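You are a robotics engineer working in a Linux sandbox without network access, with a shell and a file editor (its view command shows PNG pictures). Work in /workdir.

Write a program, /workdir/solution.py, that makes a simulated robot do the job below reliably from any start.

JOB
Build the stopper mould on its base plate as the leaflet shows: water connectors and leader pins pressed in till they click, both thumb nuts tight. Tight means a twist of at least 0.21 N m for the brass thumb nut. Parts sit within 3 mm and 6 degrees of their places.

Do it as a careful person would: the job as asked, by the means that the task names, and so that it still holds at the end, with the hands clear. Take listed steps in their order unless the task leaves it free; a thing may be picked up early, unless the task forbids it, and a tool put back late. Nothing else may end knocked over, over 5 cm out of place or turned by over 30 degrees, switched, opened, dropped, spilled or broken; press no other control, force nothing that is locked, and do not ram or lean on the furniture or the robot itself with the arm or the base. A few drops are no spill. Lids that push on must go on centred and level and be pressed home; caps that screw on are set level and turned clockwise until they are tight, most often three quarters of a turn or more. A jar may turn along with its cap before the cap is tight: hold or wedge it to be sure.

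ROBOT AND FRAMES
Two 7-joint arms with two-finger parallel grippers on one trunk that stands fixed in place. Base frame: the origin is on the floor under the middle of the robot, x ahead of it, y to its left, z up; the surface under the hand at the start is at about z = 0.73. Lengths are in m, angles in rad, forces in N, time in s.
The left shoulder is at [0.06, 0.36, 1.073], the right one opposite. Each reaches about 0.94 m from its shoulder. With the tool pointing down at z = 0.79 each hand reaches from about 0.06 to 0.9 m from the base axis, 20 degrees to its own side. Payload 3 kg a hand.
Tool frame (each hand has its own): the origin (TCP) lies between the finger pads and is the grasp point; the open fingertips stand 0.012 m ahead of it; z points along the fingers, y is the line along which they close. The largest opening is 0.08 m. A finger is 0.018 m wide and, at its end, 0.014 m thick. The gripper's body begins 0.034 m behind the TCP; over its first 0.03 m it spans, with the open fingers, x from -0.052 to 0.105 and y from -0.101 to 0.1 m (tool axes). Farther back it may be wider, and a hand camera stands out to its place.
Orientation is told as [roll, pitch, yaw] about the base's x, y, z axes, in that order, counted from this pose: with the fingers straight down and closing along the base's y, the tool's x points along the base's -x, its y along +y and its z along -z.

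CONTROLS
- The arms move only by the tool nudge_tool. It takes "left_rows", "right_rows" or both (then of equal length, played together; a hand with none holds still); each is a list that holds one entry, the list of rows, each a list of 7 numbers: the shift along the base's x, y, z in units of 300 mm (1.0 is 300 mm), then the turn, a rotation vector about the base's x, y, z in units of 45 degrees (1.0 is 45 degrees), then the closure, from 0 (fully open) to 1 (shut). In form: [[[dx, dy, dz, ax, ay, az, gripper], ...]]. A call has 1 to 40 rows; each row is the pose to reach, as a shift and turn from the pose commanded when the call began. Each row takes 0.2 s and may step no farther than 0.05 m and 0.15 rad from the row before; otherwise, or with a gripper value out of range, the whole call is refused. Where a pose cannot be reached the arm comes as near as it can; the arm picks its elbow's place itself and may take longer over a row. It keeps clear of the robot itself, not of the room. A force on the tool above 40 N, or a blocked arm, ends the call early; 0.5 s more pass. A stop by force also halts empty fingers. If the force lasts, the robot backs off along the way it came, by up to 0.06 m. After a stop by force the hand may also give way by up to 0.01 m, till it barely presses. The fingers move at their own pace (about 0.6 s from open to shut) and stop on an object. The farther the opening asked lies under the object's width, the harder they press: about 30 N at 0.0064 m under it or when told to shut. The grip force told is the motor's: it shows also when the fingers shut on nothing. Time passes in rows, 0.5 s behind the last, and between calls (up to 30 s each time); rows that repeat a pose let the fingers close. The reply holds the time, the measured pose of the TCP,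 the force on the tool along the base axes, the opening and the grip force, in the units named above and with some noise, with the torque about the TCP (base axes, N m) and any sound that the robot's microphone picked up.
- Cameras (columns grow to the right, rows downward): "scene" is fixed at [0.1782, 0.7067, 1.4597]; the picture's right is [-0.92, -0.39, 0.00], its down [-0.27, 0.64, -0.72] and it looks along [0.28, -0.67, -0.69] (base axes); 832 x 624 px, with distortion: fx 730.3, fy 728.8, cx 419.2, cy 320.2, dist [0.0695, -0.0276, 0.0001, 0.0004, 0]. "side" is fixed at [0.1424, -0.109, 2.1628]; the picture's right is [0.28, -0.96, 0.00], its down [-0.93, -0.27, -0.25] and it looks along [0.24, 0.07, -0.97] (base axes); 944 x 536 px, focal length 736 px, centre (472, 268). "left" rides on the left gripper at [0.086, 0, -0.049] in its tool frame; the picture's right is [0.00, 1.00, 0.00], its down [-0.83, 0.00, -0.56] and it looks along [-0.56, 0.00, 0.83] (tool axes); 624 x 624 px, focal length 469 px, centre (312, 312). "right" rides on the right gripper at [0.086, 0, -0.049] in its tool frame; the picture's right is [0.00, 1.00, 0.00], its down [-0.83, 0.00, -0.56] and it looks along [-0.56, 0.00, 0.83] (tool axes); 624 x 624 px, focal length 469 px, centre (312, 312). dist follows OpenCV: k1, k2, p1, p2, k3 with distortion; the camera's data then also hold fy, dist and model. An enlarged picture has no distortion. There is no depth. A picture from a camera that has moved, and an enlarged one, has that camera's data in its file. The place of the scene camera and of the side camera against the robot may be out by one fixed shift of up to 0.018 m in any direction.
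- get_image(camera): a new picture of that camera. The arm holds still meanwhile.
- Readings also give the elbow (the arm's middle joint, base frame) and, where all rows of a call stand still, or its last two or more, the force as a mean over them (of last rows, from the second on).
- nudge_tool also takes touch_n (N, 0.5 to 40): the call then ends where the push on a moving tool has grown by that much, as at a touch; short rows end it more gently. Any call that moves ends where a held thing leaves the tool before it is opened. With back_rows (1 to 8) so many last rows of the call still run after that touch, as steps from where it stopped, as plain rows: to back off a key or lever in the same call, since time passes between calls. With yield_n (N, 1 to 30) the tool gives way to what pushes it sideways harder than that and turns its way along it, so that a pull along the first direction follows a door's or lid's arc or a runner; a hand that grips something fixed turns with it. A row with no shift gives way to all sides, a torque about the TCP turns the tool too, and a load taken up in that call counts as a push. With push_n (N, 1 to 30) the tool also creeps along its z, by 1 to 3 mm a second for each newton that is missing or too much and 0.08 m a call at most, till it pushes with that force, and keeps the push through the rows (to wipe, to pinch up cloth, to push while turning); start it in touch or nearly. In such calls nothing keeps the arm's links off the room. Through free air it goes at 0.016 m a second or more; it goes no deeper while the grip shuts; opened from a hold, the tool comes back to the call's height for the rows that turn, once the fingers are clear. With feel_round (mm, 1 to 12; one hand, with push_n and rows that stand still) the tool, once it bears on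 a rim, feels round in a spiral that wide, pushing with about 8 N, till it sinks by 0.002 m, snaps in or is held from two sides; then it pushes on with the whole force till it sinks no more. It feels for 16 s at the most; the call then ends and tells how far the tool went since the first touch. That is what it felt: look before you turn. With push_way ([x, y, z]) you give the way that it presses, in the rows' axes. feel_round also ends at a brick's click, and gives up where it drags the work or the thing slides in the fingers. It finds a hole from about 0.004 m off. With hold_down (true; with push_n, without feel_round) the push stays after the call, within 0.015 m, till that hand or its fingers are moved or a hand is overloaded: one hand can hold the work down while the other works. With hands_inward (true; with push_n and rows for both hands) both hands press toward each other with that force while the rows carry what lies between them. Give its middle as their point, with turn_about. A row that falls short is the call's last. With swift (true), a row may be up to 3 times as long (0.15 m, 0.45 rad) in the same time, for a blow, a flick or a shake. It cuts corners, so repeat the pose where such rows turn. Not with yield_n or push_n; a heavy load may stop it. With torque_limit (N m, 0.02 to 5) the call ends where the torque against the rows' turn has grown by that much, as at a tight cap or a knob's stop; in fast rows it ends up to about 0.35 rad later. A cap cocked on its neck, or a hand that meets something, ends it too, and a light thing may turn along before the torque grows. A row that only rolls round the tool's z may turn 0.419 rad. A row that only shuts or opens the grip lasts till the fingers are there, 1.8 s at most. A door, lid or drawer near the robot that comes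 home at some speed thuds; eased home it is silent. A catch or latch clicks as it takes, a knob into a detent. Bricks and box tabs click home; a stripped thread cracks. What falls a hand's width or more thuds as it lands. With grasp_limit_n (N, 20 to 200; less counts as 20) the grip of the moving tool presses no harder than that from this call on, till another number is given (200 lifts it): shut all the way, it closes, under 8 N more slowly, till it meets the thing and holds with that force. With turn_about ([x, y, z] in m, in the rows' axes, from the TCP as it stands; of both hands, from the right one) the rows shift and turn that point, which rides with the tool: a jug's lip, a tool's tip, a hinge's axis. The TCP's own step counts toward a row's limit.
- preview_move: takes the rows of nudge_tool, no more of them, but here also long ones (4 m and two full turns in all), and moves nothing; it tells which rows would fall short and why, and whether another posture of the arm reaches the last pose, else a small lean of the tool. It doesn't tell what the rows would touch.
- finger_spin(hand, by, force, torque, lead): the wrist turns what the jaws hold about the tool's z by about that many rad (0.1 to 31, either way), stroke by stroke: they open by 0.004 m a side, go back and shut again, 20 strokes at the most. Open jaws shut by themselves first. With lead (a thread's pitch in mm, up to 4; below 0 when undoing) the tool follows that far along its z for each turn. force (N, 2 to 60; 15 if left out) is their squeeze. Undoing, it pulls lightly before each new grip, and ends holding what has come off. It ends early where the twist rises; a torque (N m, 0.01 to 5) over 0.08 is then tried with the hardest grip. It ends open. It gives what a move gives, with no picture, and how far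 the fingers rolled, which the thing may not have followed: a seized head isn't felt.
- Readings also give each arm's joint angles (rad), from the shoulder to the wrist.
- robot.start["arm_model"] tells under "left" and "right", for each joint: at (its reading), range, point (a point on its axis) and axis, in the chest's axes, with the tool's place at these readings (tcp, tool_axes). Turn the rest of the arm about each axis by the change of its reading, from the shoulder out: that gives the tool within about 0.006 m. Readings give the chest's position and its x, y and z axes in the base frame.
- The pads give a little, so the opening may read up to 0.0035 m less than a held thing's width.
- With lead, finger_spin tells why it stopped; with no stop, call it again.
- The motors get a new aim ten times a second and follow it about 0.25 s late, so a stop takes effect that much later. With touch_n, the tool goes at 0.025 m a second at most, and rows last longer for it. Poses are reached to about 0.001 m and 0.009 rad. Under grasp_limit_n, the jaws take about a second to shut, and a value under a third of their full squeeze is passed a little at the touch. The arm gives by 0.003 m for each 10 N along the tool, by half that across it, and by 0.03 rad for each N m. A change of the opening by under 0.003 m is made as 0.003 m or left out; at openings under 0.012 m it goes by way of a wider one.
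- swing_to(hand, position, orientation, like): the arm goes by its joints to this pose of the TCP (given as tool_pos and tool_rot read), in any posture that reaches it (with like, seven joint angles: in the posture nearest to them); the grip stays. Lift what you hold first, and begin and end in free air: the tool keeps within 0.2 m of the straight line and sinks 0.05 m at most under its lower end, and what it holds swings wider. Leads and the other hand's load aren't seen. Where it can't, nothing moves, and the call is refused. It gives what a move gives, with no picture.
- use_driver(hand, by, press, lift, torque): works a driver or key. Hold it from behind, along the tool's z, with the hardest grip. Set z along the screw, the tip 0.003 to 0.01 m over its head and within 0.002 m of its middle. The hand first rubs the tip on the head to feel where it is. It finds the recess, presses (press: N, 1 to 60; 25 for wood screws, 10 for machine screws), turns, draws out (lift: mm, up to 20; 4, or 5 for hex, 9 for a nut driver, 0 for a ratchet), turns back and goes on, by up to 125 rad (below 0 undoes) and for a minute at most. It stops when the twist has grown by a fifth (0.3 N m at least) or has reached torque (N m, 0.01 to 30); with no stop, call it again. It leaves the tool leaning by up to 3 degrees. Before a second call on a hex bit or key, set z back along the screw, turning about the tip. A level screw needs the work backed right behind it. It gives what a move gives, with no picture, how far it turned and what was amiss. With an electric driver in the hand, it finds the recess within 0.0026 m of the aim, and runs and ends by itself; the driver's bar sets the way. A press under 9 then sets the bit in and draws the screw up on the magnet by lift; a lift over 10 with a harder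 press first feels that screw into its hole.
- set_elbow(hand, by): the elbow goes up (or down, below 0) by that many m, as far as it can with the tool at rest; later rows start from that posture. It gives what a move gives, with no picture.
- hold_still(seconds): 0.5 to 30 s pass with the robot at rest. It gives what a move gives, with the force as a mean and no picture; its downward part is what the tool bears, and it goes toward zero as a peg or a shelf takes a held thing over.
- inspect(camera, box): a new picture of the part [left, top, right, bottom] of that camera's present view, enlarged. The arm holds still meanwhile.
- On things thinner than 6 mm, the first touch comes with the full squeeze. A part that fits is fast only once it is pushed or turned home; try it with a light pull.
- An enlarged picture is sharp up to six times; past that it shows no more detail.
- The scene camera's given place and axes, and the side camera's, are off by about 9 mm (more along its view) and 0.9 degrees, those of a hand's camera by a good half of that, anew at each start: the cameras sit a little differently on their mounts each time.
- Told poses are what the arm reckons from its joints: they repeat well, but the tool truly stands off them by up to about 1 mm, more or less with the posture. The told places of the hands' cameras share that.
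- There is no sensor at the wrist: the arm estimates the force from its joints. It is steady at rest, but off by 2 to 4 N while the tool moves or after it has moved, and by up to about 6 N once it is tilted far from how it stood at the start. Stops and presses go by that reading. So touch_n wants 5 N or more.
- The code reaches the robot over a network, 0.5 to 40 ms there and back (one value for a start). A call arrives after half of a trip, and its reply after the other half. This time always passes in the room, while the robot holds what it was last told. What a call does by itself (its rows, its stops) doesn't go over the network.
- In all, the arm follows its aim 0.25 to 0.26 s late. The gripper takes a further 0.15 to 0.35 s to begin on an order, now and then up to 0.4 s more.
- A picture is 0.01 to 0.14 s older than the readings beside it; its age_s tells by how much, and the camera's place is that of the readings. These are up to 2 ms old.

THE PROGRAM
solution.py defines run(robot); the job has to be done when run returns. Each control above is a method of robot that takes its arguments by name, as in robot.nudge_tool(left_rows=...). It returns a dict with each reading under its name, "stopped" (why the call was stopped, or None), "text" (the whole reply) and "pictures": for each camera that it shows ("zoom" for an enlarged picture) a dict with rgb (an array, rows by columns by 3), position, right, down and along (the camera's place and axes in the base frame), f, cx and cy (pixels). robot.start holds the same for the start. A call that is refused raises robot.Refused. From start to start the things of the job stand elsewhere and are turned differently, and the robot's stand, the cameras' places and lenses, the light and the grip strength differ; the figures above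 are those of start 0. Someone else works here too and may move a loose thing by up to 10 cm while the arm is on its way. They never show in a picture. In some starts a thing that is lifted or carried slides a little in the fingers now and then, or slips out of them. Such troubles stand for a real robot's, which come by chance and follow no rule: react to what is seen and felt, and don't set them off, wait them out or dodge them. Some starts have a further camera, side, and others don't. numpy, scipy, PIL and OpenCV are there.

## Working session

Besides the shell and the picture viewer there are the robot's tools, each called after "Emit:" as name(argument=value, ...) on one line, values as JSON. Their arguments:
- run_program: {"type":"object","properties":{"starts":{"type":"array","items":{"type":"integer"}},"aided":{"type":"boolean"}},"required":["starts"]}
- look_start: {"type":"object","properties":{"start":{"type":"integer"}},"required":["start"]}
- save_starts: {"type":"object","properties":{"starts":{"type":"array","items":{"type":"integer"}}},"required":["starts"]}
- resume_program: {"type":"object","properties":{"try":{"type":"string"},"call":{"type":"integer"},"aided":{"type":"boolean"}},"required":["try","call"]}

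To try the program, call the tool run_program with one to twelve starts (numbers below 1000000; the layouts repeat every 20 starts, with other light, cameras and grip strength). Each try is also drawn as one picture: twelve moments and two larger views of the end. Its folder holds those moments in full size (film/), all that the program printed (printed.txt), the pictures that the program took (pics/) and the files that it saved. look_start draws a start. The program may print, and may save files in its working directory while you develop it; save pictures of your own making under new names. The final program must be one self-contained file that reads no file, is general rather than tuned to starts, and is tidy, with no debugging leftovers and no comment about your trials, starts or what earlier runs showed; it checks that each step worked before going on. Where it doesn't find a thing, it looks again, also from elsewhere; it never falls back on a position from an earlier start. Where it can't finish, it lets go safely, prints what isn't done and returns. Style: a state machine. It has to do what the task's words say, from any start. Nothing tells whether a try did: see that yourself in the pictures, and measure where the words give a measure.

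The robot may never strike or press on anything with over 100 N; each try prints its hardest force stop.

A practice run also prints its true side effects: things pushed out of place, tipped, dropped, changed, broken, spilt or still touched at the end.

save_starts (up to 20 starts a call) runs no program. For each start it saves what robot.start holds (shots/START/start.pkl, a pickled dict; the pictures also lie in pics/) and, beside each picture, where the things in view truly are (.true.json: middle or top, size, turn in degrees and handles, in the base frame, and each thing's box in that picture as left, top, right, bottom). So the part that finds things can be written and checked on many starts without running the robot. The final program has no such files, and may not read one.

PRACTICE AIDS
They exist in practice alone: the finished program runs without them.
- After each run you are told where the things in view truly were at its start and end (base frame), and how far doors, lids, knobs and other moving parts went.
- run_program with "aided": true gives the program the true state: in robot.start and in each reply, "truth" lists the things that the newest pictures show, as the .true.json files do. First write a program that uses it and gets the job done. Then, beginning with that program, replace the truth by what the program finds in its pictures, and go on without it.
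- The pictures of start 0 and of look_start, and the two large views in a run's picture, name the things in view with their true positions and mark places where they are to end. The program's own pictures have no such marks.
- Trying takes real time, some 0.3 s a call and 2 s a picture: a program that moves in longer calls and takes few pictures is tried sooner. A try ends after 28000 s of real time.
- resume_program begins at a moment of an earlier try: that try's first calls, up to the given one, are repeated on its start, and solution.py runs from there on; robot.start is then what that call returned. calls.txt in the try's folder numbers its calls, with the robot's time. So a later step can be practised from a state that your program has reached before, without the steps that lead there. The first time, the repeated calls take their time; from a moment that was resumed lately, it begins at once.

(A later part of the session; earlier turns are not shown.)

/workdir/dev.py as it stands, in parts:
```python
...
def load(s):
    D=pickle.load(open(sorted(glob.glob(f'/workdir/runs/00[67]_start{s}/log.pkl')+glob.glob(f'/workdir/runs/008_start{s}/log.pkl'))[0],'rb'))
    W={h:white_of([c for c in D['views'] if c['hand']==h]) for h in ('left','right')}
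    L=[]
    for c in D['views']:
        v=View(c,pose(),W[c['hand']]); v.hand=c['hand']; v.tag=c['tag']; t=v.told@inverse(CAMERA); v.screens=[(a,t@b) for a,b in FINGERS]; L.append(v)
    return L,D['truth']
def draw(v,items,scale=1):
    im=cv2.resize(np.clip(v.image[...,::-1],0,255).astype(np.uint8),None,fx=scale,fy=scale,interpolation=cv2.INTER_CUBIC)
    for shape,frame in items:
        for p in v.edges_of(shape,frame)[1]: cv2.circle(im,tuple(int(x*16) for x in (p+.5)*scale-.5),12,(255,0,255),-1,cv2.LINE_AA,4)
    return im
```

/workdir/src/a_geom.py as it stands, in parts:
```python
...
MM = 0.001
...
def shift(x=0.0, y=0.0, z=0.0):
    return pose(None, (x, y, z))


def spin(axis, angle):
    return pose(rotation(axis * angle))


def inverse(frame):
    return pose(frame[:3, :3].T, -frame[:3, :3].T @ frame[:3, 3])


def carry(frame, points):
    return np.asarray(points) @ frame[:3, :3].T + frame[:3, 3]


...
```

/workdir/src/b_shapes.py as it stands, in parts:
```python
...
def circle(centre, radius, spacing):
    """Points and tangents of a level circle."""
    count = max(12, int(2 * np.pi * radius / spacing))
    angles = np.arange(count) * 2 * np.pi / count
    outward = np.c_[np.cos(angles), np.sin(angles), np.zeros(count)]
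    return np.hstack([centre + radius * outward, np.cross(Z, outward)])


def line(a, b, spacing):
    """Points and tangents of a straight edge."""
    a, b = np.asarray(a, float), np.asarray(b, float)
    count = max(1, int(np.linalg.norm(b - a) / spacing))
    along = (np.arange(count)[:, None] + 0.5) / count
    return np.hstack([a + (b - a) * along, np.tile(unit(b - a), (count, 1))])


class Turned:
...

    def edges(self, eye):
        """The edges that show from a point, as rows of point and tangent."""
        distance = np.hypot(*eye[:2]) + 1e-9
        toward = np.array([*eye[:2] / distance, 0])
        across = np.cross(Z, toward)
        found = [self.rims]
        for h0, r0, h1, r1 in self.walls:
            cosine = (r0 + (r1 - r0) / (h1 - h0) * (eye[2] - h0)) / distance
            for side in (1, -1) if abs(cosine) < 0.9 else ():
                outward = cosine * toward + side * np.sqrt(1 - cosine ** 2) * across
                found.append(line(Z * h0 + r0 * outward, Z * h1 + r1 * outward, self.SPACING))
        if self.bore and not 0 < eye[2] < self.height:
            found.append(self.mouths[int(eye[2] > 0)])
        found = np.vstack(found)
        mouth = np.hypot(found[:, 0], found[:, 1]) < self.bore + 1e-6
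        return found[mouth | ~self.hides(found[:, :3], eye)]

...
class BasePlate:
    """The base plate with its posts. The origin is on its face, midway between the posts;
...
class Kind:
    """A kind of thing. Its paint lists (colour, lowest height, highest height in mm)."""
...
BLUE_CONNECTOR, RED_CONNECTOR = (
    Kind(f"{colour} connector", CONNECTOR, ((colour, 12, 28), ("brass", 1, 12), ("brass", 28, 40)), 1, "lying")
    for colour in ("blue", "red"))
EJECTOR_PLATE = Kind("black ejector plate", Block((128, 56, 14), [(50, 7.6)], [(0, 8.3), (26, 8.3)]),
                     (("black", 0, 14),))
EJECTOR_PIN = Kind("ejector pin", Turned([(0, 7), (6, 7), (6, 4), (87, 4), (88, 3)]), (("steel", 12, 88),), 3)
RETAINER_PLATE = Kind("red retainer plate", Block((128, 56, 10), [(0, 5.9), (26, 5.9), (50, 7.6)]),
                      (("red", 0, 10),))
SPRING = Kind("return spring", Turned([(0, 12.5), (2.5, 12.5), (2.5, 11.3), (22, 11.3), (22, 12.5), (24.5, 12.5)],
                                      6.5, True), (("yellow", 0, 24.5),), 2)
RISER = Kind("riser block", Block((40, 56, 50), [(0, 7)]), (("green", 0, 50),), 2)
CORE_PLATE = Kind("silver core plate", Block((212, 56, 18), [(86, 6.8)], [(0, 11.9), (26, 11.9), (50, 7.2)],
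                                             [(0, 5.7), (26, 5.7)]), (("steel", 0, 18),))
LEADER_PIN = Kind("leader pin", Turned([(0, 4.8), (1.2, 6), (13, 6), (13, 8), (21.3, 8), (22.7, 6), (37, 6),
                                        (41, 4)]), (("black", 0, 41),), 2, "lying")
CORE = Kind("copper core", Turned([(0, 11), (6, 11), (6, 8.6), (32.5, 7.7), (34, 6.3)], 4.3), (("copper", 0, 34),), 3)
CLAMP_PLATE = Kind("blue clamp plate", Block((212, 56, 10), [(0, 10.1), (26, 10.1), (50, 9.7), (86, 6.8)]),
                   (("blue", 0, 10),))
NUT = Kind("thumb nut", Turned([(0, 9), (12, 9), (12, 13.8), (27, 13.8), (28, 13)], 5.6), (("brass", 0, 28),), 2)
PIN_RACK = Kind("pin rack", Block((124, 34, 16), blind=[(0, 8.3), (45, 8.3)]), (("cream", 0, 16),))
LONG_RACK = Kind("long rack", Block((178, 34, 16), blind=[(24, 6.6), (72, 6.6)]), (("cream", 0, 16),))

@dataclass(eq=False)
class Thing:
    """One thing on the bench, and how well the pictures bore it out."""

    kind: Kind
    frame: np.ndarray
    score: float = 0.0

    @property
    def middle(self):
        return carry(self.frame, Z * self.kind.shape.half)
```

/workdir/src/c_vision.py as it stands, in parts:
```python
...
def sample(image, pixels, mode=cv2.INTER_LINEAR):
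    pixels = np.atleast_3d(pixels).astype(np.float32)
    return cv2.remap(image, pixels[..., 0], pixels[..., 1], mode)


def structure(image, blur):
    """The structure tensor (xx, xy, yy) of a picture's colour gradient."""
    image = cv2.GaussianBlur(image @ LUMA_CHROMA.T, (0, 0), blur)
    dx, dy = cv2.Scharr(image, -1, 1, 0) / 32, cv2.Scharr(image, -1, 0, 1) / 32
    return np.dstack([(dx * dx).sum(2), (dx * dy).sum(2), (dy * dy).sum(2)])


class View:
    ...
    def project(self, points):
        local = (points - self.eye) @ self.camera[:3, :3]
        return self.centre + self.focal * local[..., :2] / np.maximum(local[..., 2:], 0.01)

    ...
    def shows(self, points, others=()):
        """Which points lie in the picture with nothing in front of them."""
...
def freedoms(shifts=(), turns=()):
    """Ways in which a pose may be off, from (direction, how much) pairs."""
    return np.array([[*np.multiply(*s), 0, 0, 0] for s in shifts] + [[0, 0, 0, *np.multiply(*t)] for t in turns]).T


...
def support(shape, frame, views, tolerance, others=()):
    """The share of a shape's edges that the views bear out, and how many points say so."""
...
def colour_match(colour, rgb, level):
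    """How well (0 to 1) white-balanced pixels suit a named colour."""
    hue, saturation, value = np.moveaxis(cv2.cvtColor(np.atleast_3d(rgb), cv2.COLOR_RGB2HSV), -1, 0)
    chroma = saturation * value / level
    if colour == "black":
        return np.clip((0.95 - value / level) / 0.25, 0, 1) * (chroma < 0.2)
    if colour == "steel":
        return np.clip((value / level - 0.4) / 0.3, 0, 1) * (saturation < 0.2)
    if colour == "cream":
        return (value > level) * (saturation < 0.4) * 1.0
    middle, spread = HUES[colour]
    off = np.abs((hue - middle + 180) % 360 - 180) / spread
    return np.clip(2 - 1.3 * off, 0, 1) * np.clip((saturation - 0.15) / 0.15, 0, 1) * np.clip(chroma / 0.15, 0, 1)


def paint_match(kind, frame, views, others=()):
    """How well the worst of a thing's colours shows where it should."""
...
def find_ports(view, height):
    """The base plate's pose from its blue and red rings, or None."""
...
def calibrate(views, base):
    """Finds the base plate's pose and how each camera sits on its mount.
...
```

```bash
cd /workdir && cat > src/d_find.py <<'E'


# ---------------------------------------------------------------- finding things

class Overview:
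    """Several views of the bench, laid together as if seen from straight above."""

    STEP = 1.5 * MM

    def __init__(self, views, level, low, high):
        self.views, self.level, self.low = views, level, np.asarray(low)
        self.size = tuple(np.ceil((high - self.low) / self.STEP).astype(int))
        cells = np.dstack(np.meshgrid(*map(np.arange, self.size))) * self.STEP + self.low
        points = np.insert(cells, 2, level, axis=-1)
        self.sheets = []
        for view in views:
            seen = view.shows(points[::4, ::4].reshape(-1, 3)).reshape(points[::4, ::4].shape[:2])
            seen = cv2.erode(cv2.resize(seen.astype(np.float32), self.size), np.ones((5, 5)))
            image = sample(cv2.GaussianBlur(view.image, (0, 0), 0.8), view.project(points))
            xx, xy, yy = np.moveaxis(structure(image, 0.6), -1, 0)
            strength = np.sqrt(xx + yy) + 1e-3
            edges = np.dstack([xx - yy, 2 * xy]) / (strength * (strength + view.faint))[..., None]
            self.sheets.append((view, np.dstack([edges * seen[..., None], seen]), image))

    def layer(self, height, colour):
        """Edge directions and one colour's presence at a height above the bench."""
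        total = np.zeros((*self.size[::-1], 4), np.float32)
        for view, edges, image in self.sheets:
            ratio = 1 - height / (view.eye[2] - self.level)
            warp = np.c_[np.eye(2) * ratio, (view.eye[:2] - self.low) / self.STEP * (1 - ratio)]
            paint = colour_match(colour, image, view.level) * edges[..., 2]
            total += cv2.warpAffine(np.dstack([edges, paint]).astype(np.float32), warp, self.size)
        return total[..., [0, 1, 3]] / np.maximum(total[..., 2:3], 1)

    def guesses(self, kind, attitude, count):
        """The poses at which the outline and colour of a resting thing suit the bench best."""
        shape = kind.shape
        rest = shape.attitudes()[attitude]
        above = carry(inverse(rest), Z * 5.0)
        edges = shape.edges(above)
        points, tangents = carry(rest, edges[:, :3]), edges[:, 3:] @ rest[:3, :3].T
        upper = points[:, 2] > carry(rest, Z * shape.half)[2] - MM
        points, tangents = points[upper], tangents[upper]
        colour, low, high = kind.paint[0]
        skin = carry(rest, shape.skin(above, low * MM, high * MM))
        radius = np.linalg.norm(points[:, :2], axis=1).max()
        reach = int(radius / self.STEP) + 3
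        layer = cv2.copyMakeBorder(self.layer(np.median(points[:, 2]), colour), *[reach] * 4, cv2.BORDER_CONSTANT)
        if isinstance(shape, Block):
            yaws = np.linspace(0, np.pi, int(np.pi * radius / (4 * MM)), endpoint=False)
        else:
            yaws = np.arange(24) * np.pi / 12 if attitude == "lying" else [0.0]
        best, best_yaw = np.full(self.size[::-1], -1.0), np.zeros(self.size[::-1])
        for yaw in yaws:
            template = np.zeros((2 * reach + 1, 2 * reach + 1, 3), np.float32)
            doubled = 2 * (np.arctan2(tangents[:, 1], tangents[:, 0]) + yaw)
            for marks, values in ((points, -np.c_[np.cos(doubled), np.sin(doubled), 0 * doubled]), (skin, 0.3 * Z)):
                cells = np.rint(carry(spin(Z, yaw), marks) / self.STEP).astype(int) + reach
                np.add.at(template, (cells[:, 1], cells[:, 0]), values / len(marks))
            score = cv2.matchTemplate(layer, cv2.GaussianBlur(template, (0, 0), 0.7), cv2.TM_CCORR)
            best_yaw[score > best] = yaw
            best = np.maximum(best, score)
        rows, columns = np.nonzero((best == cv2.dilate(best, np.ones((9, 9)))) & (best > 0.2))
        return [shift(*self.low + self.STEP * np.array([columns[i], rows[i]]), self.level)
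                @ spin(Z, best_yaw[rows[i], columns[i]]) @ rest for i in np.argsort(-best[rows, columns])[:count]]

    def find(self, kind, attitudes):
        """Everything that may be a thing of this kind."""
        return [settle(Thing(kind, frame), self.views)
                for attitude in attitudes for frame in self.guesses(kind, attitude, kind.count + 3)]


def settle(thing, views, reach=5 * MM, others=()):
    """Fits a resting thing to the views and scores it. One that lies is tried both ways round."""
    shape, middle = thing.kind.shape, thing.middle
    views = sorted((view for view in views if view.shows(middle[None])[0]),
                   key=lambda view: np.linalg.norm(view.eye - middle))[:4]
    ways = freedoms([(X, reach), (Y, reach)], [(Z, 0.15 if thing.has_heading else 0)])
    found = []
    for yaw in (0, np.pi) if thing.lies and not shape.reversible else (0,):
        frame = shift(*middle) @ spin(Z, yaw) @ shift(*-middle) @ thing.frame
        frame = fit(shape, frame, views, ways, reach, others, middle)
        score = support(shape, frame, views, 0.5 * MM, others)[0]
        found.append(Thing(thing.kind, frame, score * min(1, 0.2 + 1.6 * paint_match(thing.kind, frame, views, others))))
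    return max(found, key=lambda option: option.score)


def overlap(a, b):
    """Whether two things take up the same part of the bench."""
    return cv2.intersectConvexConvex(a.footprint(-2 * MM), b.footprint(-2 * MM))[0] > 0
E
python3 - <<'E'
s=open('/workdir/src/b_shapes.py').read()
s=s.rstrip('\n')+'''

    @property
    def lies(self):
        return abs(self.frame[2, 2]) < 0.7

    @property
    def has_heading(self):
        return self.lies or isinstance(self.kind.shape, Block)

    def footprint(self, margin=0.0):
        """The outline seen from above, as a convex polygon."""
        corners = carry(self.frame, self.kind.shape.corners(margin))
        return cv2.convexHull(corners[:, :2].astype(np.float32))[:, 0]
'''
s=s.replace('''    def edges(self, eye):
        """The edges that show from a point''','''    def corners(self, margin):
        """Points that span the body, grown by a margin."""
        return np.vstack([circle(Z * (h + margin * (2 * h / self.height - 1)), r + margin, 4 * MM)[:, :3]
                          for h, r in self.profile])

    def edges(self, eye):
        """The edges that show from a point''')
s=s.replace('''    def edges(self, eye):
        found = [edge for middle''','''    def corners(self, margin):
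        return np.array(list(itertools.product((1, -1), repeat=3))) * (self.half + margin) + Z * self.half

    def edges(self, eye):
        found = [edge for middle''')
s=s.replace('''

@dataclass(eq=False)
class Thing:''','''PARTS = (BLUE_CONNECTOR, RED_CONNECTOR, EJECTOR_PLATE, EJECTOR_PIN, RETAINER_PLATE, SPRING, RISER, CORE_PLATE,
         LEADER_PIN, CORE, CLAMP_PLATE, NUT)


@dataclass(eq=False)
class Thing:''')
open('/workdir/src/b_shapes.py','w').write(s)
E
cat > t.py <<'E'
exec(open('dev.py').read())
import os
def calib(s):
    L,T=load(s)
    f=f'/tmp/cal{s}.pkl'
    if os.path.exists(f): base,m=pickle.load(open(f,'rb'))
    else:
        base=find_ports(L[0],0.746)
        base,m=calibrate({h:[v for v in L if v.hand==h and v.tag=='cal'] for h in('left','right')},base); pickle.dump((base,m),open(f,'wb'))
    for v in L: v.camera=v.told@m[v.hand]
    return L,T,base
NAMES={'black ejector plate':EJECTOR_PLATE,'red retainer plate':RETAINER_PLATE,'silver core plate':CORE_PLATE,'blue clamp plate':CLAMP_PLATE,'copper core':CORE,'yellow return spring':SPRING,'green riser block':RISER,'black leader pin':LEADER_PIN,'brass thumb nut':NUT}
if __name__=='__main__':
  for s in map(int,sys.argv[1:]):
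    L,T,base=calib(s); t0=time.time()
    V=[v for v in L if v.tag=='survey']
    O=Overview(V,base[2,3]-0.016,base[:2,3]+[-0.23,-0.6],base[:2,3]+[0.36,0.6])
    print('start',s,'overview',round(time.time()-t0,1))
    for k in PARTS+(PIN_RACK,LONG_RACK):
        if k is EJECTOR_PIN: continue
        t0=time.time(); F=O.find(k,[k.rests]); out=[]
        for f in F:
            e=[np.linalg.norm(f.middle[:2]-t['centre'][:2]) for t in T if NAMES.get(t['name']) is k]
            out.append(f"{f.score:.2f}"+(f"({min(e)*1e3:.1f})" if e and min(e)<0.01 else ''))
        print(f'  {k.name:22s} {time.time()-t0:.1f}s',*out)
E
cp t.py devcal.py; python3 t.py 0 1
```

```text
start 0 overview 0.4
  blue connector         0.9s 0.61 0.11 0.05 0.05
  red connector          0.9s 0.09 0.08 0.05 0.07
  black ejector plate    1.5s 0.93(0.4) 0.10 0.62 0.56
  red retainer plate     1.5s 0.84(0.5) 0.50 0.46 0.41
  return spring          0.1s 0.98(1.0) 0.83(1.0) 0.49 0.41 0.09
  riser block            1.1s 0.96(0.4) 0.91(0.3) 0.33 0.07 0.09
  silver core plate      3.2s 0.87(0.4) 0.58 0.58 0.47
  leader pin             0.9s 0.27 0.53 0.24 0.30 0.27
  copper core            0.2s 0.73(0.7) 0.65(0.7) 0.26 0.82(0.9) 0.23 0.09
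  blue clamp plate       3.2s 0.89(0.4) 0.61 0.61 0.53
  thumb nut              0.1s 0.68 0.60 0.87(1.1) 0.68 0.08
  pin rack               1.3s 0.56 0.56 0.76 0.48
  long rack              2.2s 0.84 0.55 0.54 0.64
start 1 overview 0.3
  blue connector         0.9s 0.69 0.10 0.06 0.04
  red connector          0.9s 0.10 0.09 0.07 0.06
  black ejector plate    1.4s 0.95(0.7) 0.11 0.57 0.57
  red retainer plate     1.5s 0.89(1.3) 0.50 0.57 0.36
  return spring          0.2s 0.82(1.2) 0.52 0.45 0.75(0.1) 0.08
  riser block            1.0s 0.90(1.0) 0.95(0.4) 0.07 0.10 0.10
  silver core plate      3.1s 0.82(0.7) 0.54 0.51 0.42
  leader pin             0.8s 0.36 0.28 0.24 0.71 0.38
  copper core            0.1s 0.90(0.5) 0.88(1.2) 0.84(0.7) 0.12 0.13 0.13
  blue clamp plate       3.2s 0.89(0.6) 0.62 0.62 0.50
  thumb nut              0.1s 0.78(1.2) 0.56 0.77 0.50 0.09
  pin rack               1.3s 0.62 0.63 0.85 0.55
  long rack              2.3s 0.91 0.60 0.61 0.68
```

```bash
cd /workdir && cat > t.py <<'E'
__name__='x'; exec(open('devcal.py').read())
L,T,base=calib(1)
V=[v for v in L if v.tag=='survey']
O=Overview(V,base[2,3]-0.016,base[:2,3]+[-0.23,-0.6],base[:2,3]+[0.36,0.6])
ims=[]
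for k,c in ((LEADER_PIN,'black'),(RED_CONNECTOR,'red')):
    l=O.layer(0.009,c); im=np.dstack([np.hypot(l[...,0],l[...,1])]*2+[l[...,2]]); im=np.clip(im*255,0,255).astype(np.uint8).copy()
    for i,g in enumerate(O.guesses(k,'lying',6)):
        p=((Thing(k,g).middle[:2]-O.low)/O.STEP).astype(int); cv2.circle(im,tuple(map(int,p)),18,(0,255,0),1); cv2.putText(im,str(i),tuple(map(int,p+15)),0,0.5,(0,255,0))
    ims.append(im)
cv2.imwrite('v/m1.png',cv2.resize(np.hstack(ims),None,fx=1.3,fy=1.3))
E
python3 t.py
```

```text
(no output)
```

View /workdir/v/m1.png

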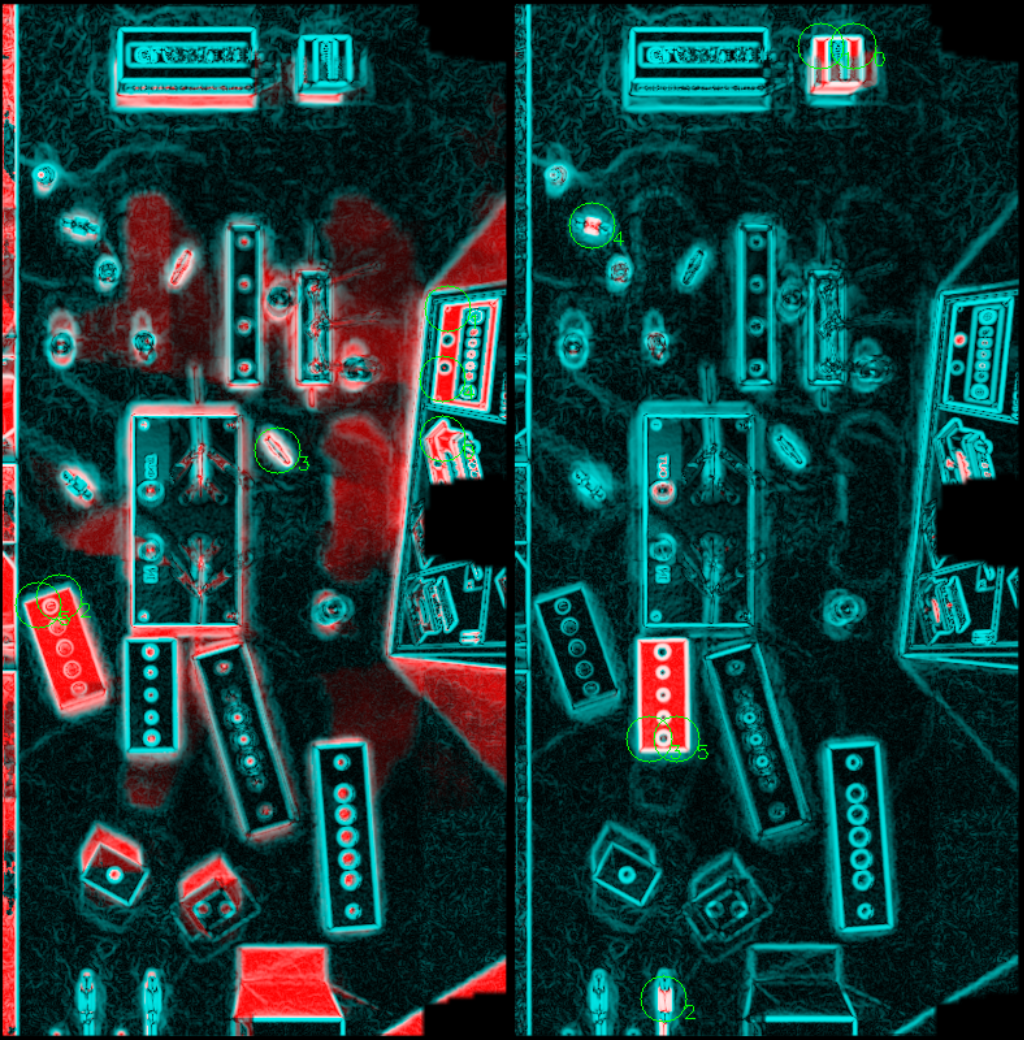

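```bash
cd /workdir && python3 - <<'E'
s=open('src/d_find.py').read()
s=s.replace('''        radius = np.linalg.norm(points[:, :2], axis=1).max()
''','''        rim = Thing(kind, rest).footprint(5 * MM)
        around = np.vstack([line([*a, 0], [*b, 0], 2 * MM)[:, :3] for a, b in zip(rim, np.roll(rim, 1, axis=0))])
        radius = np.linalg.norm(rim, axis=1).max()
''')
s=s.replace('''            for marks, values in ((points, -np.c_[np.cos(doubled), np.sin(doubled), 0 * doubled]), (skin, 0.3 * Z)):
''','''            directions = -np.c_[np.cos(doubled), np.sin(doubled), 0 * doubled]
            for marks, values in ((points, directions), (skin, 0.3 * Z), (around, -0.4 * Z)):
''')
s=s.replace("kind.count + 3)]","kind.count + 5)]")
s+='''

def choose(options, known=()):
    """The best options that neither overlap nor outnumber their kind, beside the known things."""
    chosen = list(known)
    for option in sorted(options, key=lambda thing: -thing.score):
        if (option.score > 0.42 and sum(thing.kind is option.kind for thing in chosen) < option.kind.count
                and not any(overlap(option, thing) for thing in chosen)):
            chosen.append(option)
    return chosen[len(known):]
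'''
open('src/d_find.py','w').write(s)
E
cat > t.py <<'E'
__name__='x'; exec(open('devcal.py').read())
for s in map(int,sys.argv[1:]):
    L,T,base=calib(s); t0=time.time()
    V=[v for v in L if v.tag=='survey']
    O=Overview(V,base[2,3]-0.016,base[:2,3]+[-0.23,-0.6],base[:2,3]+[0.36,0.6])
    K=[k for k in PARTS+(PIN_RACK,LONG_RACK) if k is not EJECTOR_PIN]
    opts=[o for k in K for o in O.find(k,[k.rests])]
    slab=Thing(Kind('base',BasePlate.SLAB[0],()),base@BasePlate.SLAB[1])
    C=choose(opts,[slab]); out=[]
    for k in K:
        ch=[c for c in C if c.kind is k]
        rej=[o.score for o in opts if o.kind is k and not any(overlap(o,c) for c in C+[slab])]
        bad=[t for t in T if NAMES.get(t['name']) is k and min([np.linalg.norm(c.middle[:2]-t['centre'][:2]) for c in ch]+[1])>0.002]
        out.append(''.join(w[0] for w in k.name.split())+':'+','.join(f'{c.score*100:.0f}' for c in ch)+f'/{max(rej+[0])*100:.0f}'+('!!' if bad or len(ch)<k.count else ''))
    print(s,f'{time.time()-t0:.0f}s',*out,flush=True)
    pickle.dump([(c.kind.name,c.frame,c.score) for c in C],open(f'/tmp/found{s}.pkl','wb'))
E
export OPENBLAS_NUM_THREADS=1 OMP_NUM_THREADS=1; (python3 t.py 0 1 2 3 4 5 6 7 > /tmp/a.txt 2>&1 &  python3 t.py 8 9 10 11 12 13 15 17 > /tmp/b.txt 2>&1; wait); cat /tmp/a.txt /tmp/b.txt
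```

```text
0 21s bc:61/61 rc:/12!! bep:93/0 rrp:84/0 rs:98,83/41 rb:96,91/9 scp:87/44 lp:/37!! cc:82,73,65/26 bcp:89/0 tn:87,68/17 pr:76/0 lr:84/0
1 21s bc:69/10 rc:61/61 bep:95/9 rrp:89/0 rs:82,75/10 rb:95,90/10 scp:81/34 lp:/39!! cc:90,88,84/13 bcp:89/45 tn:78,77/56 pr:85/62 lr:91/53
2 21s bc:53/10 rc:/8!! bep:85/24 rrp:81/0 rs:81,74/40 rb:84,78/7 scp:76/39 lp:/34!! cc:85,61,61/17 bcp:79/0 tn:75,69/69!! pr:72/48 lr:73/0
3 21s bc:68/10 rc:/17!! bep:89/40 rrp:89/0 rs:89,85/0 rb:95,94/10 scp:86/29 lp:74/35!! cc:87,77,67/25 bcp:81/0 tn:81,76/66 pr:79/0 lr:84/0
4 20s bc:76/76 rc:/10!! bep:92/37 rrp:83/0 rs:86,82/5 rb:93,82/11 scp:80/35 lp:44/44!! cc:85,84,80/9 bcp:90/0 tn:84,77/59 pr:88/55 lr:92/0
5 19s bc:56/56 rc:/6!! bep:90/37 rrp:92/10 rs:98,84/4 rb:87,84/10 scp:76/28 lp:/37!! cc:83,69,63/16 bcp:80/0 tn:72,66/53 pr:80/0 lr:79/0
6 19s bc:68/68 rc:/9!! bep:90/33 rrp:81/0 rs:86,73/12 rb:95,89/9 scp:85/33 lp:/39!! cc:83,79,75/14 bcp:82/0 tn:95,69/17!! pr:80/0 lr:84/0
7 19s bc:64/9 rc:64/64 bep:75/24 rrp:73/0 rs:85,79/40 rb:88,86/7 scp:64/25 lp:62/37!! cc:77,73,65/15 bcp:79/0 tn:75,62/58 pr:78/0 lr:82/0
8 21s bc:/10!! rc:60/9 bep:97/9 rrp:84/0 rs:84,79/48 rb:88,86/10 scp:84/33 lp:/39!! cc:73,67,67/13 bcp:82/0 tn:76,74/51 pr:86/0 lr:89/0
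9 21s bc:/9!! rc:/9!! bep:70/25 rrp:85/0 rs:68,66/8 rb:95,62/9 scp:71/30 lp:/36!! cc:80,76,73/6 bcp:62/42 tn:81,69/60 pr:69/0 lr:71/0
10 20s bc:64/10 rc:/10!! bep:88/30 rrp:92/0 rs:85,68/8 rb:89,86/10 scp:82/45 lp:/40!! cc:88,77,70/20 bcp:82/0 tn:79,75/8 pr:84/60 lr:89/0
11 20s bc:53/53 rc:/8!! bep:88/44 rrp:95/0 rs:84,79/5 rb:87,86/9 scp:80/34 lp:/35!! cc:73,72,65/11 bcp:79/0 tn:74,70/50 pr:76/0 lr:83/0
12 20s bc:/9!! rc:/7!! bep:82/0 rrp:83/0 rs:88,81/37 rb:82,80/10 scp:77/26 lp:50/35!! cc:81,72,71/13 bcp:73/0 tn:78,76/73 pr:81/0 lr:84/0
13 20s bc:66/66 rc:50/9 bep:95/31!! rrp:78/0 rs:81,71/9 rb:94,80/9 scp:72/27 lp:/33!! cc:79,77,65/16 bcp:71/0 tn:72,67/58 pr:71/0 lr:83/0
15 19s bc:71/71 rc:62/62 bep:82/31 rrp:89/0 rs:90,80/0 rb:94,81/10 scp:71/43 lp:45/40!! cc:84,72,66/43 bcp:86/0 tn:84,74/61 pr:80/0 lr:84/0
17 20s bc:67/10 rc:/9!! bep:90/35 rrp:87/0 rs:83,71/44 rb:91,88/10 scp:84/34 lp:/41!! cc:72,70/17!! bcp:88/0 tn:78,58/50 pr:84/47 lr:86/0
```

```bash
cd /workdir && cat > t.py <<'E'
__name__='x'; exec(open('devcal.py').read())
ims=[]
for s in (0,2,9,12):
    L,T,base=calib(s)
    V=[v for v in L if v.tag=='survey']
    O=Overview(V,base[2,3]-0.016,base[:2,3]+[-0.23,-0.6],base[:2,3]+[0.36,0.6])
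    t=[t for t in T if t['name']=='black leader pin'][0]
    l=O.layer(0.010,'black'); p=((np.array(t['centre'][:2])-O.low)/O.STEP).astype(int); c=l[p[1]-25:p[1]+25,p[0]-25:p[0]+25]
    hsv=np.dstack([np.arctan2(c[...,1],c[...,0])%(2*np.pi)*180/np.pi,np.ones((50,50)),np.hypot(c[...,0],c[...,1])]).astype(np.float32)
    row=[cv2.cvtColor(hsv,cv2.COLOR_HSV2BGR)*255,np.dstack([c[...,2]]*3)*255]
    row=[cv2.resize(r,(250,250),interpolation=0) for r in row]
    th=max((settle(Thing(LEADER_PIN,shift(*t['centre'][:2],O.level)@spin(Z,a)@LEADER_PIN.shape.attitudes()['lying']),V) for a in np.arange(6)*np.pi/6),key=lambda x:x.score)
    print(s,th.score,support(th.kind.shape,th.frame,V,0.0005),paint_match(th.kind,th.frame,V))
    for v in [v for v in V if v.shows(th.middle[None])[0]][:2]:
        q=v.project(th.middle).astype(int); im=cv2.copyMakeBorder(draw(v,[(th.kind.shape,th.frame)],3),125,125,125,125,0); row.append(im[q[1]*3:q[1]*3+250,q[0]*3:q[0]*3+250])
    ims.append(np.hstack(row+[np.zeros((250,250,3))]*(4-len(row))))
cv2.imwrite('v/m1.png',np.vstack(ims))
E
python3 t.py
```

```text
0 0.7765898474176978 (np.float64(0.6791121152287805), 203) 0.95234275
2 0.5258553791510926 (np.float64(0.5258553791510926), 538) 0.893065
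9 0.4340989886873465 (np.float64(0.45728294830682975), 335) 0.95866495
12 0.5028251088403157 (np.float64(0.5028251088403157), 258) 0.9406524[ WARN:0@5.042] global loadsave.cpp:1063 imwrite_ Unsupported depth image for selected encoder is fallbacked to CV_8U.
```

View /workdir/v/m1.png

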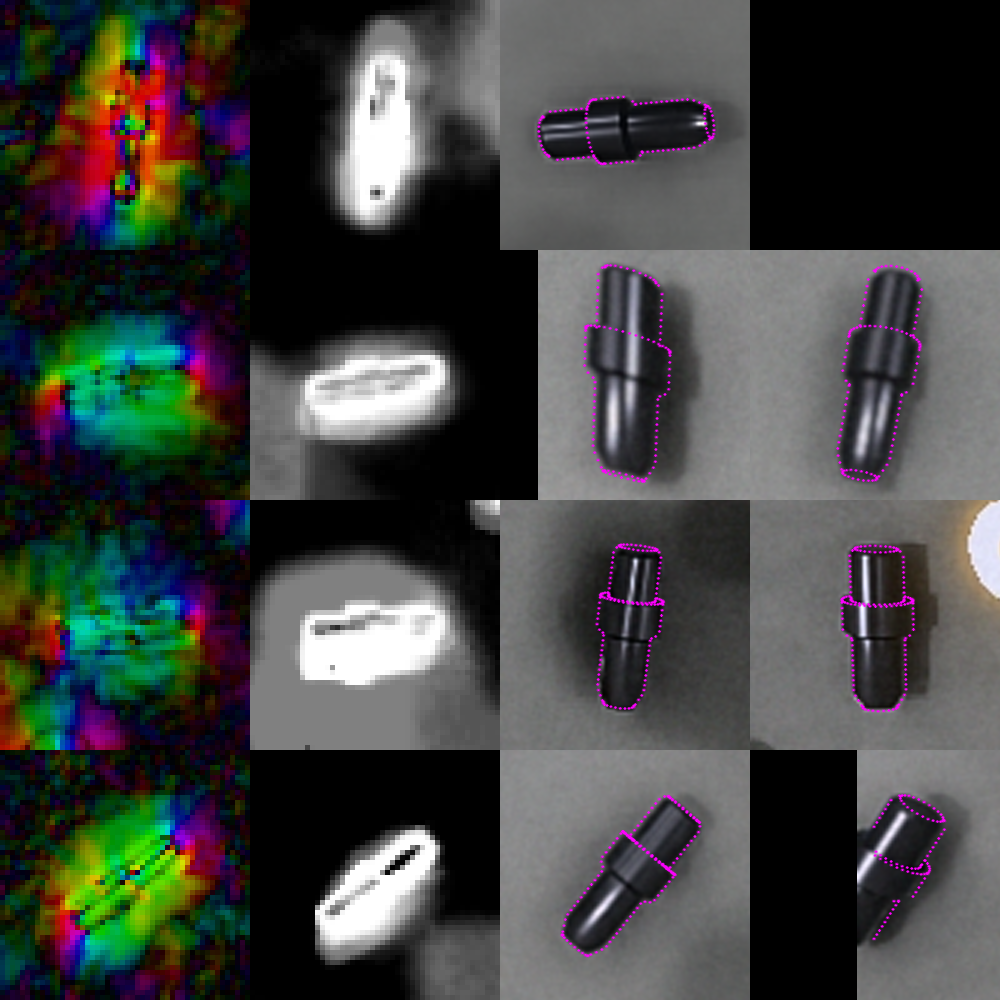

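```bash
cd /workdir && python3 - <<'E'
s=open('src/d_find.py').read()
s=s.replace("(strength * (strength + view.faint))","(strength * (strength + 3 * view.faint))")
s=s.replace('''            directions = -np.c_[np.cos(doubled), np.sin(doubled), 0 * doubled]
''','''            directions = -np.c_[np.cos(doubled), np.sin(doubled), 0 * doubled] * (1 - tangents[:, 2:] ** 2)
''')
s=s.replace("(skin, 0.3 * Z), (around, -0.4 * Z))","(skin, 0.5 * Z), (around, -0.6 * Z))")
s=s.replace("& (best > 0.2))","& (best > 0.15))")
s=s.replace("support(shape, frame, views, 0.5 * MM, others)[0]","support(shape, frame, views, 0.7 * MM, others)[0]")
s=s.replace('''    return cv2.intersectConvexConvex(a.footprint(-2 * MM), b.footprint(-2 * MM))[0] > 0
''','''    first, second = a.footprint(-1.5 * MM), b.footprint(-1.5 * MM)
    sides = np.vstack([np.roll(first, 1, axis=0) - first, np.roll(second, 1, axis=0) - second])
    first, second = first @ sides[:, ::-1].T * 1, second @ sides[:, ::-1].T
''').replace('''    first, second = first @ sides[:, ::-1].T * 1, second @ sides[:, ::-1].T
''','''    normals = np.array([sides[:, 1], -sides[:, 0]])
    first, second = first @ normals, second @ normals
    return np.all((first.max(axis=0) > second.min(axis=0)) & (second.max(axis=0) > first.min(axis=0)))
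''')
open('src/d_find.py','w').write(s)
s=open('src/c_vision.py').read()
s=s.replace("return np.clip((0.95 - value / level) / 0.25, 0, 1) * (chroma < 0.2)","return np.clip((0.9 - value / level) / 0.45, 0, 1) * (chroma < 0.2)")
open('src/c_vision.py','w').write(s)
E
cat > tfind.py <<'E'
__name__='x'; exec(open('devcal.py').read())
for s in map(int,sys.argv[1:]):
    L,T,base=calib(s); t0=time.time()
    V=[v for v in L if v.tag=='survey']
    O=Overview(V,base[2,3]-0.016,base[:2,3]+[-0.23,-0.6],base[:2,3]+[0.36,0.6])
    K=[k for k in PARTS+(PIN_RACK,LONG_RACK) if k is not EJECTOR_PIN]
    opts=[o for k in K for o in O.find(k,[k.rests])]
    slab=Thing(Kind('base',BasePlate.SLAB[0],()),base@BasePlate.SLAB[1])
    C=choose(opts,[slab]); out=[]
    for k in K:
        ch=[c for c in C if c.kind is k]
        rej=[o.score for o in opts if o.kind is k and not any(overlap(o,c) for c in C+[slab])]
        bad=[t for t in T if NAMES.get(t['name']) is k and min([np.linalg.norm(c.middle[:2]-t['centre'][:2]) for c in ch]+[1])>0.003]
        out.append(''.join(w[0] for w in k.name.split())+':'+','.join(f'{c.score*100:.0f}' for c in ch)+f'/{max(rej+[0])*100:.0f}'+('!!' if bad or len(ch)<k.count else ''))
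    print(s,f'{time.time()-t0:.0f}s',*out,flush=True)
    pickle.dump([(c.kind.name,c.frame,c.score) for c in C],open(f'/tmp/found{s}.pkl','wb'))
E
cat > tf.sh <<'E'
export OPENBLAS_NUM_THREADS=1 OMP_NUM_THREADS=1; (python3 tfind.py 0 1 2 3 4 5 6 7 > /tmp/a.txt 2>&1 &  python3 tfind.py 8 9 10 11 12 13 15 17 > /tmp/b.txt 2>&1; wait); cat /tmp/a.txt /tmp/b.txt
E
bash tf.sh
```

```text
0 19s bc:67/17 rc:55/22 bep:95/13 rrp:86/0 rs:98,87/10 rb:96,91/9 scp:88/46 lp:79,64/39 cc:84,77,66/9 bcp:90/0 tn:87,69/19 pr:77/0 lr:86/0
1 19s bc:73/21 rc:64/30 bep:95/49 rrp:91/0 rs:83,77/0 rb:95,91/11 scp:83/35 lp:73/40!! cc:92,90,88/13 bcp:90/47 tn:81,80/0 pr:86/0 lr:93/0
2 19s bc:56/10 rc:43/26 bep:89/18 rrp:83/0 rs:84,77/0 rb:85,81/0 scp:78/43 lp:59/38!! cc:90,64,63/17 bcp:80/0 tn:74,74/0 pr:74/0 lr:78/0
3 19s bc:70/10 rc:66/19 bep:90/23 rrp:90/0 rs:91,86/0 rb:95,94/9 scp:87/32 lp:76/40!! cc:90,79,68/10 bcp:81/42 tn:83,79/5 pr:81/0 lr:86/0
4 20s bc:78/13 rc:63/21 bep:92/30 rrp:85/0 rs:91,86/6 rb:93,83/11 scp:81/35 lp:74,43/40!! cc:87,86,83/9 bcp:90/45 tn:88,81/6 pr:88/0 lr:94/0
5 19s bc:62/11 rc:51/15 bep:92/20 rrp:92/0 rs:98,87/5 rb:88,85/10 scp:79/31 lp:66/36!! cc:88,73,72/16 bcp:81/0 tn:75,70/0 pr:81/0 lr:83/0
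6 20s bc:70/14 rc:57/25 bep:93/25 rrp:84/0 rs:88,78/13 rb:95,89/9 scp:87/34 lp:66/37!! cc:85,81,77/14 bcp:83/0 tn:96/17!! pr:82/22 lr:87/0
7 19s bc:68/9 rc:66/17 bep:80/21 rrp:77/0 rs:89,83/0 rb:88,87/7 scp:65/29 lp:66,57/28 cc:82,78,68/9 bcp:81/0 tn:78,65/0 pr:81/0 lr:86/0
8 20s bc:65/10 rc:62/17 bep:97/14 rrp:86/0 rs:87,82/0 rb:91,87/10 scp:86/34 lp:72,69/41 cc:75,70,69/13 bcp:84/0 tn:80,75/14 pr:87/0 lr:91/0
9 20s bc:64/19 rc:57/17 bep:71/25 rrp:91/0 rs:75,70/0 rb:95,66/9 scp:75/30 lp:/39!! cc:82,78,75/30 bcp:63/0 tn:83,74/13 pr:75/0 lr:78/0
10 19s bc:68/12 rc:61/15 bep:90/24 rrp:93/0 rs:88,77/0 rb:90,88/10 scp:84/50 lp:/40!! cc:90,79,74/33 bcp:83/0 tn:82,79/0 pr:86/0 lr:91/0
11 19s bc:58/11 rc:47/20 bep:86/45 rrp:96/0 rs:87,83/6 rb:90,88/9 scp:81/35 lp:/39!! cc:76,76,67/12 bcp:80/39 tn:77,76/11 pr:78/0 lr:85/0
12 19s bc:62/10 rc:64/14 bep:87/15 rrp:88/0 rs:90,83/5 rb:84,84/10 scp:80/28 lp:53/38!! cc:83,78,75/14 bcp:77/0 tn:82,78/0 pr:83/0 lr:87/0
13 19s bc:71/18 rc:56/18 bep:89/34 rrp:81/0 rs:84,78/0 rb:95,82/10 scp:76/28 lp:72,71/40 cc:81,80,68/16 bcp:74/0 tn:76,71/16 pr:74/45 lr:86/0
15 19s bc:74/13 rc:63/18 bep:84/26 rrp:93/0 rs:92,80/0 rb:94,82/10 scp:74/45 lp:68/38!! cc:86,76,67/7 bcp:87/0 tn:86,77/0 pr:82/0 lr:87/0
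17 19s bc:70/9 rc:65/18 bep:88/24 rrp:88/0 rs:85,78/50 rb:94,89/11 scp:86/35 lp:73,43/39 cc:74,72/26!! bcp:89/44 tn:82/37!! pr:85/0 lr:88/0
```

```bash
cd /workdir && cat > t.py <<'E'
__name__='x'; exec(open('devcal.py').read())
KN={k.name:k for k in PARTS+(PIN_RACK,LONG_RACK)}
ims=[]
for s in map(int,sys.argv[1:]):
    L,T,base=calib(s)
    V=[v for v in L if v.tag=='survey']
    O=Overview(V,base[2,3]-0.016+0.015,base[:2,3]+[-0.23,-0.6],base[:2,3]+[0.36,0.6])
    g=np.dstack(np.meshgrid(*map(np.arange,O.size)))*O.STEP+O.low
    w=np.array([e[...,2]/(np.linalg.norm(g-v.eye[:2],axis=2)+0.05) for v,e,i in O.sheets]); im=np.array([i*110/v.level for v,e,i in O.sheets])
    im=np.take_along_axis(im,w.argmax(0)[None,...,None],0)[0]; im=np.clip(im[...,::-1],0,255).astype(np.uint8).copy()
    for n,f,sc in pickle.load(open(f'/tmp/found{s}.pkl','rb')):
        cv2.polylines(im,[((Thing(KN[n],f).footprint(0.004)-O.low)/O.STEP).astype(np.int32)],True,(255,0,255))
    ims.append(im)
cv2.imwrite('v/m1.png',np.hstack(ims))
E
cp t.py tmap.py; python3 t.py 6 17 9 10
```

```text
(no output)
```

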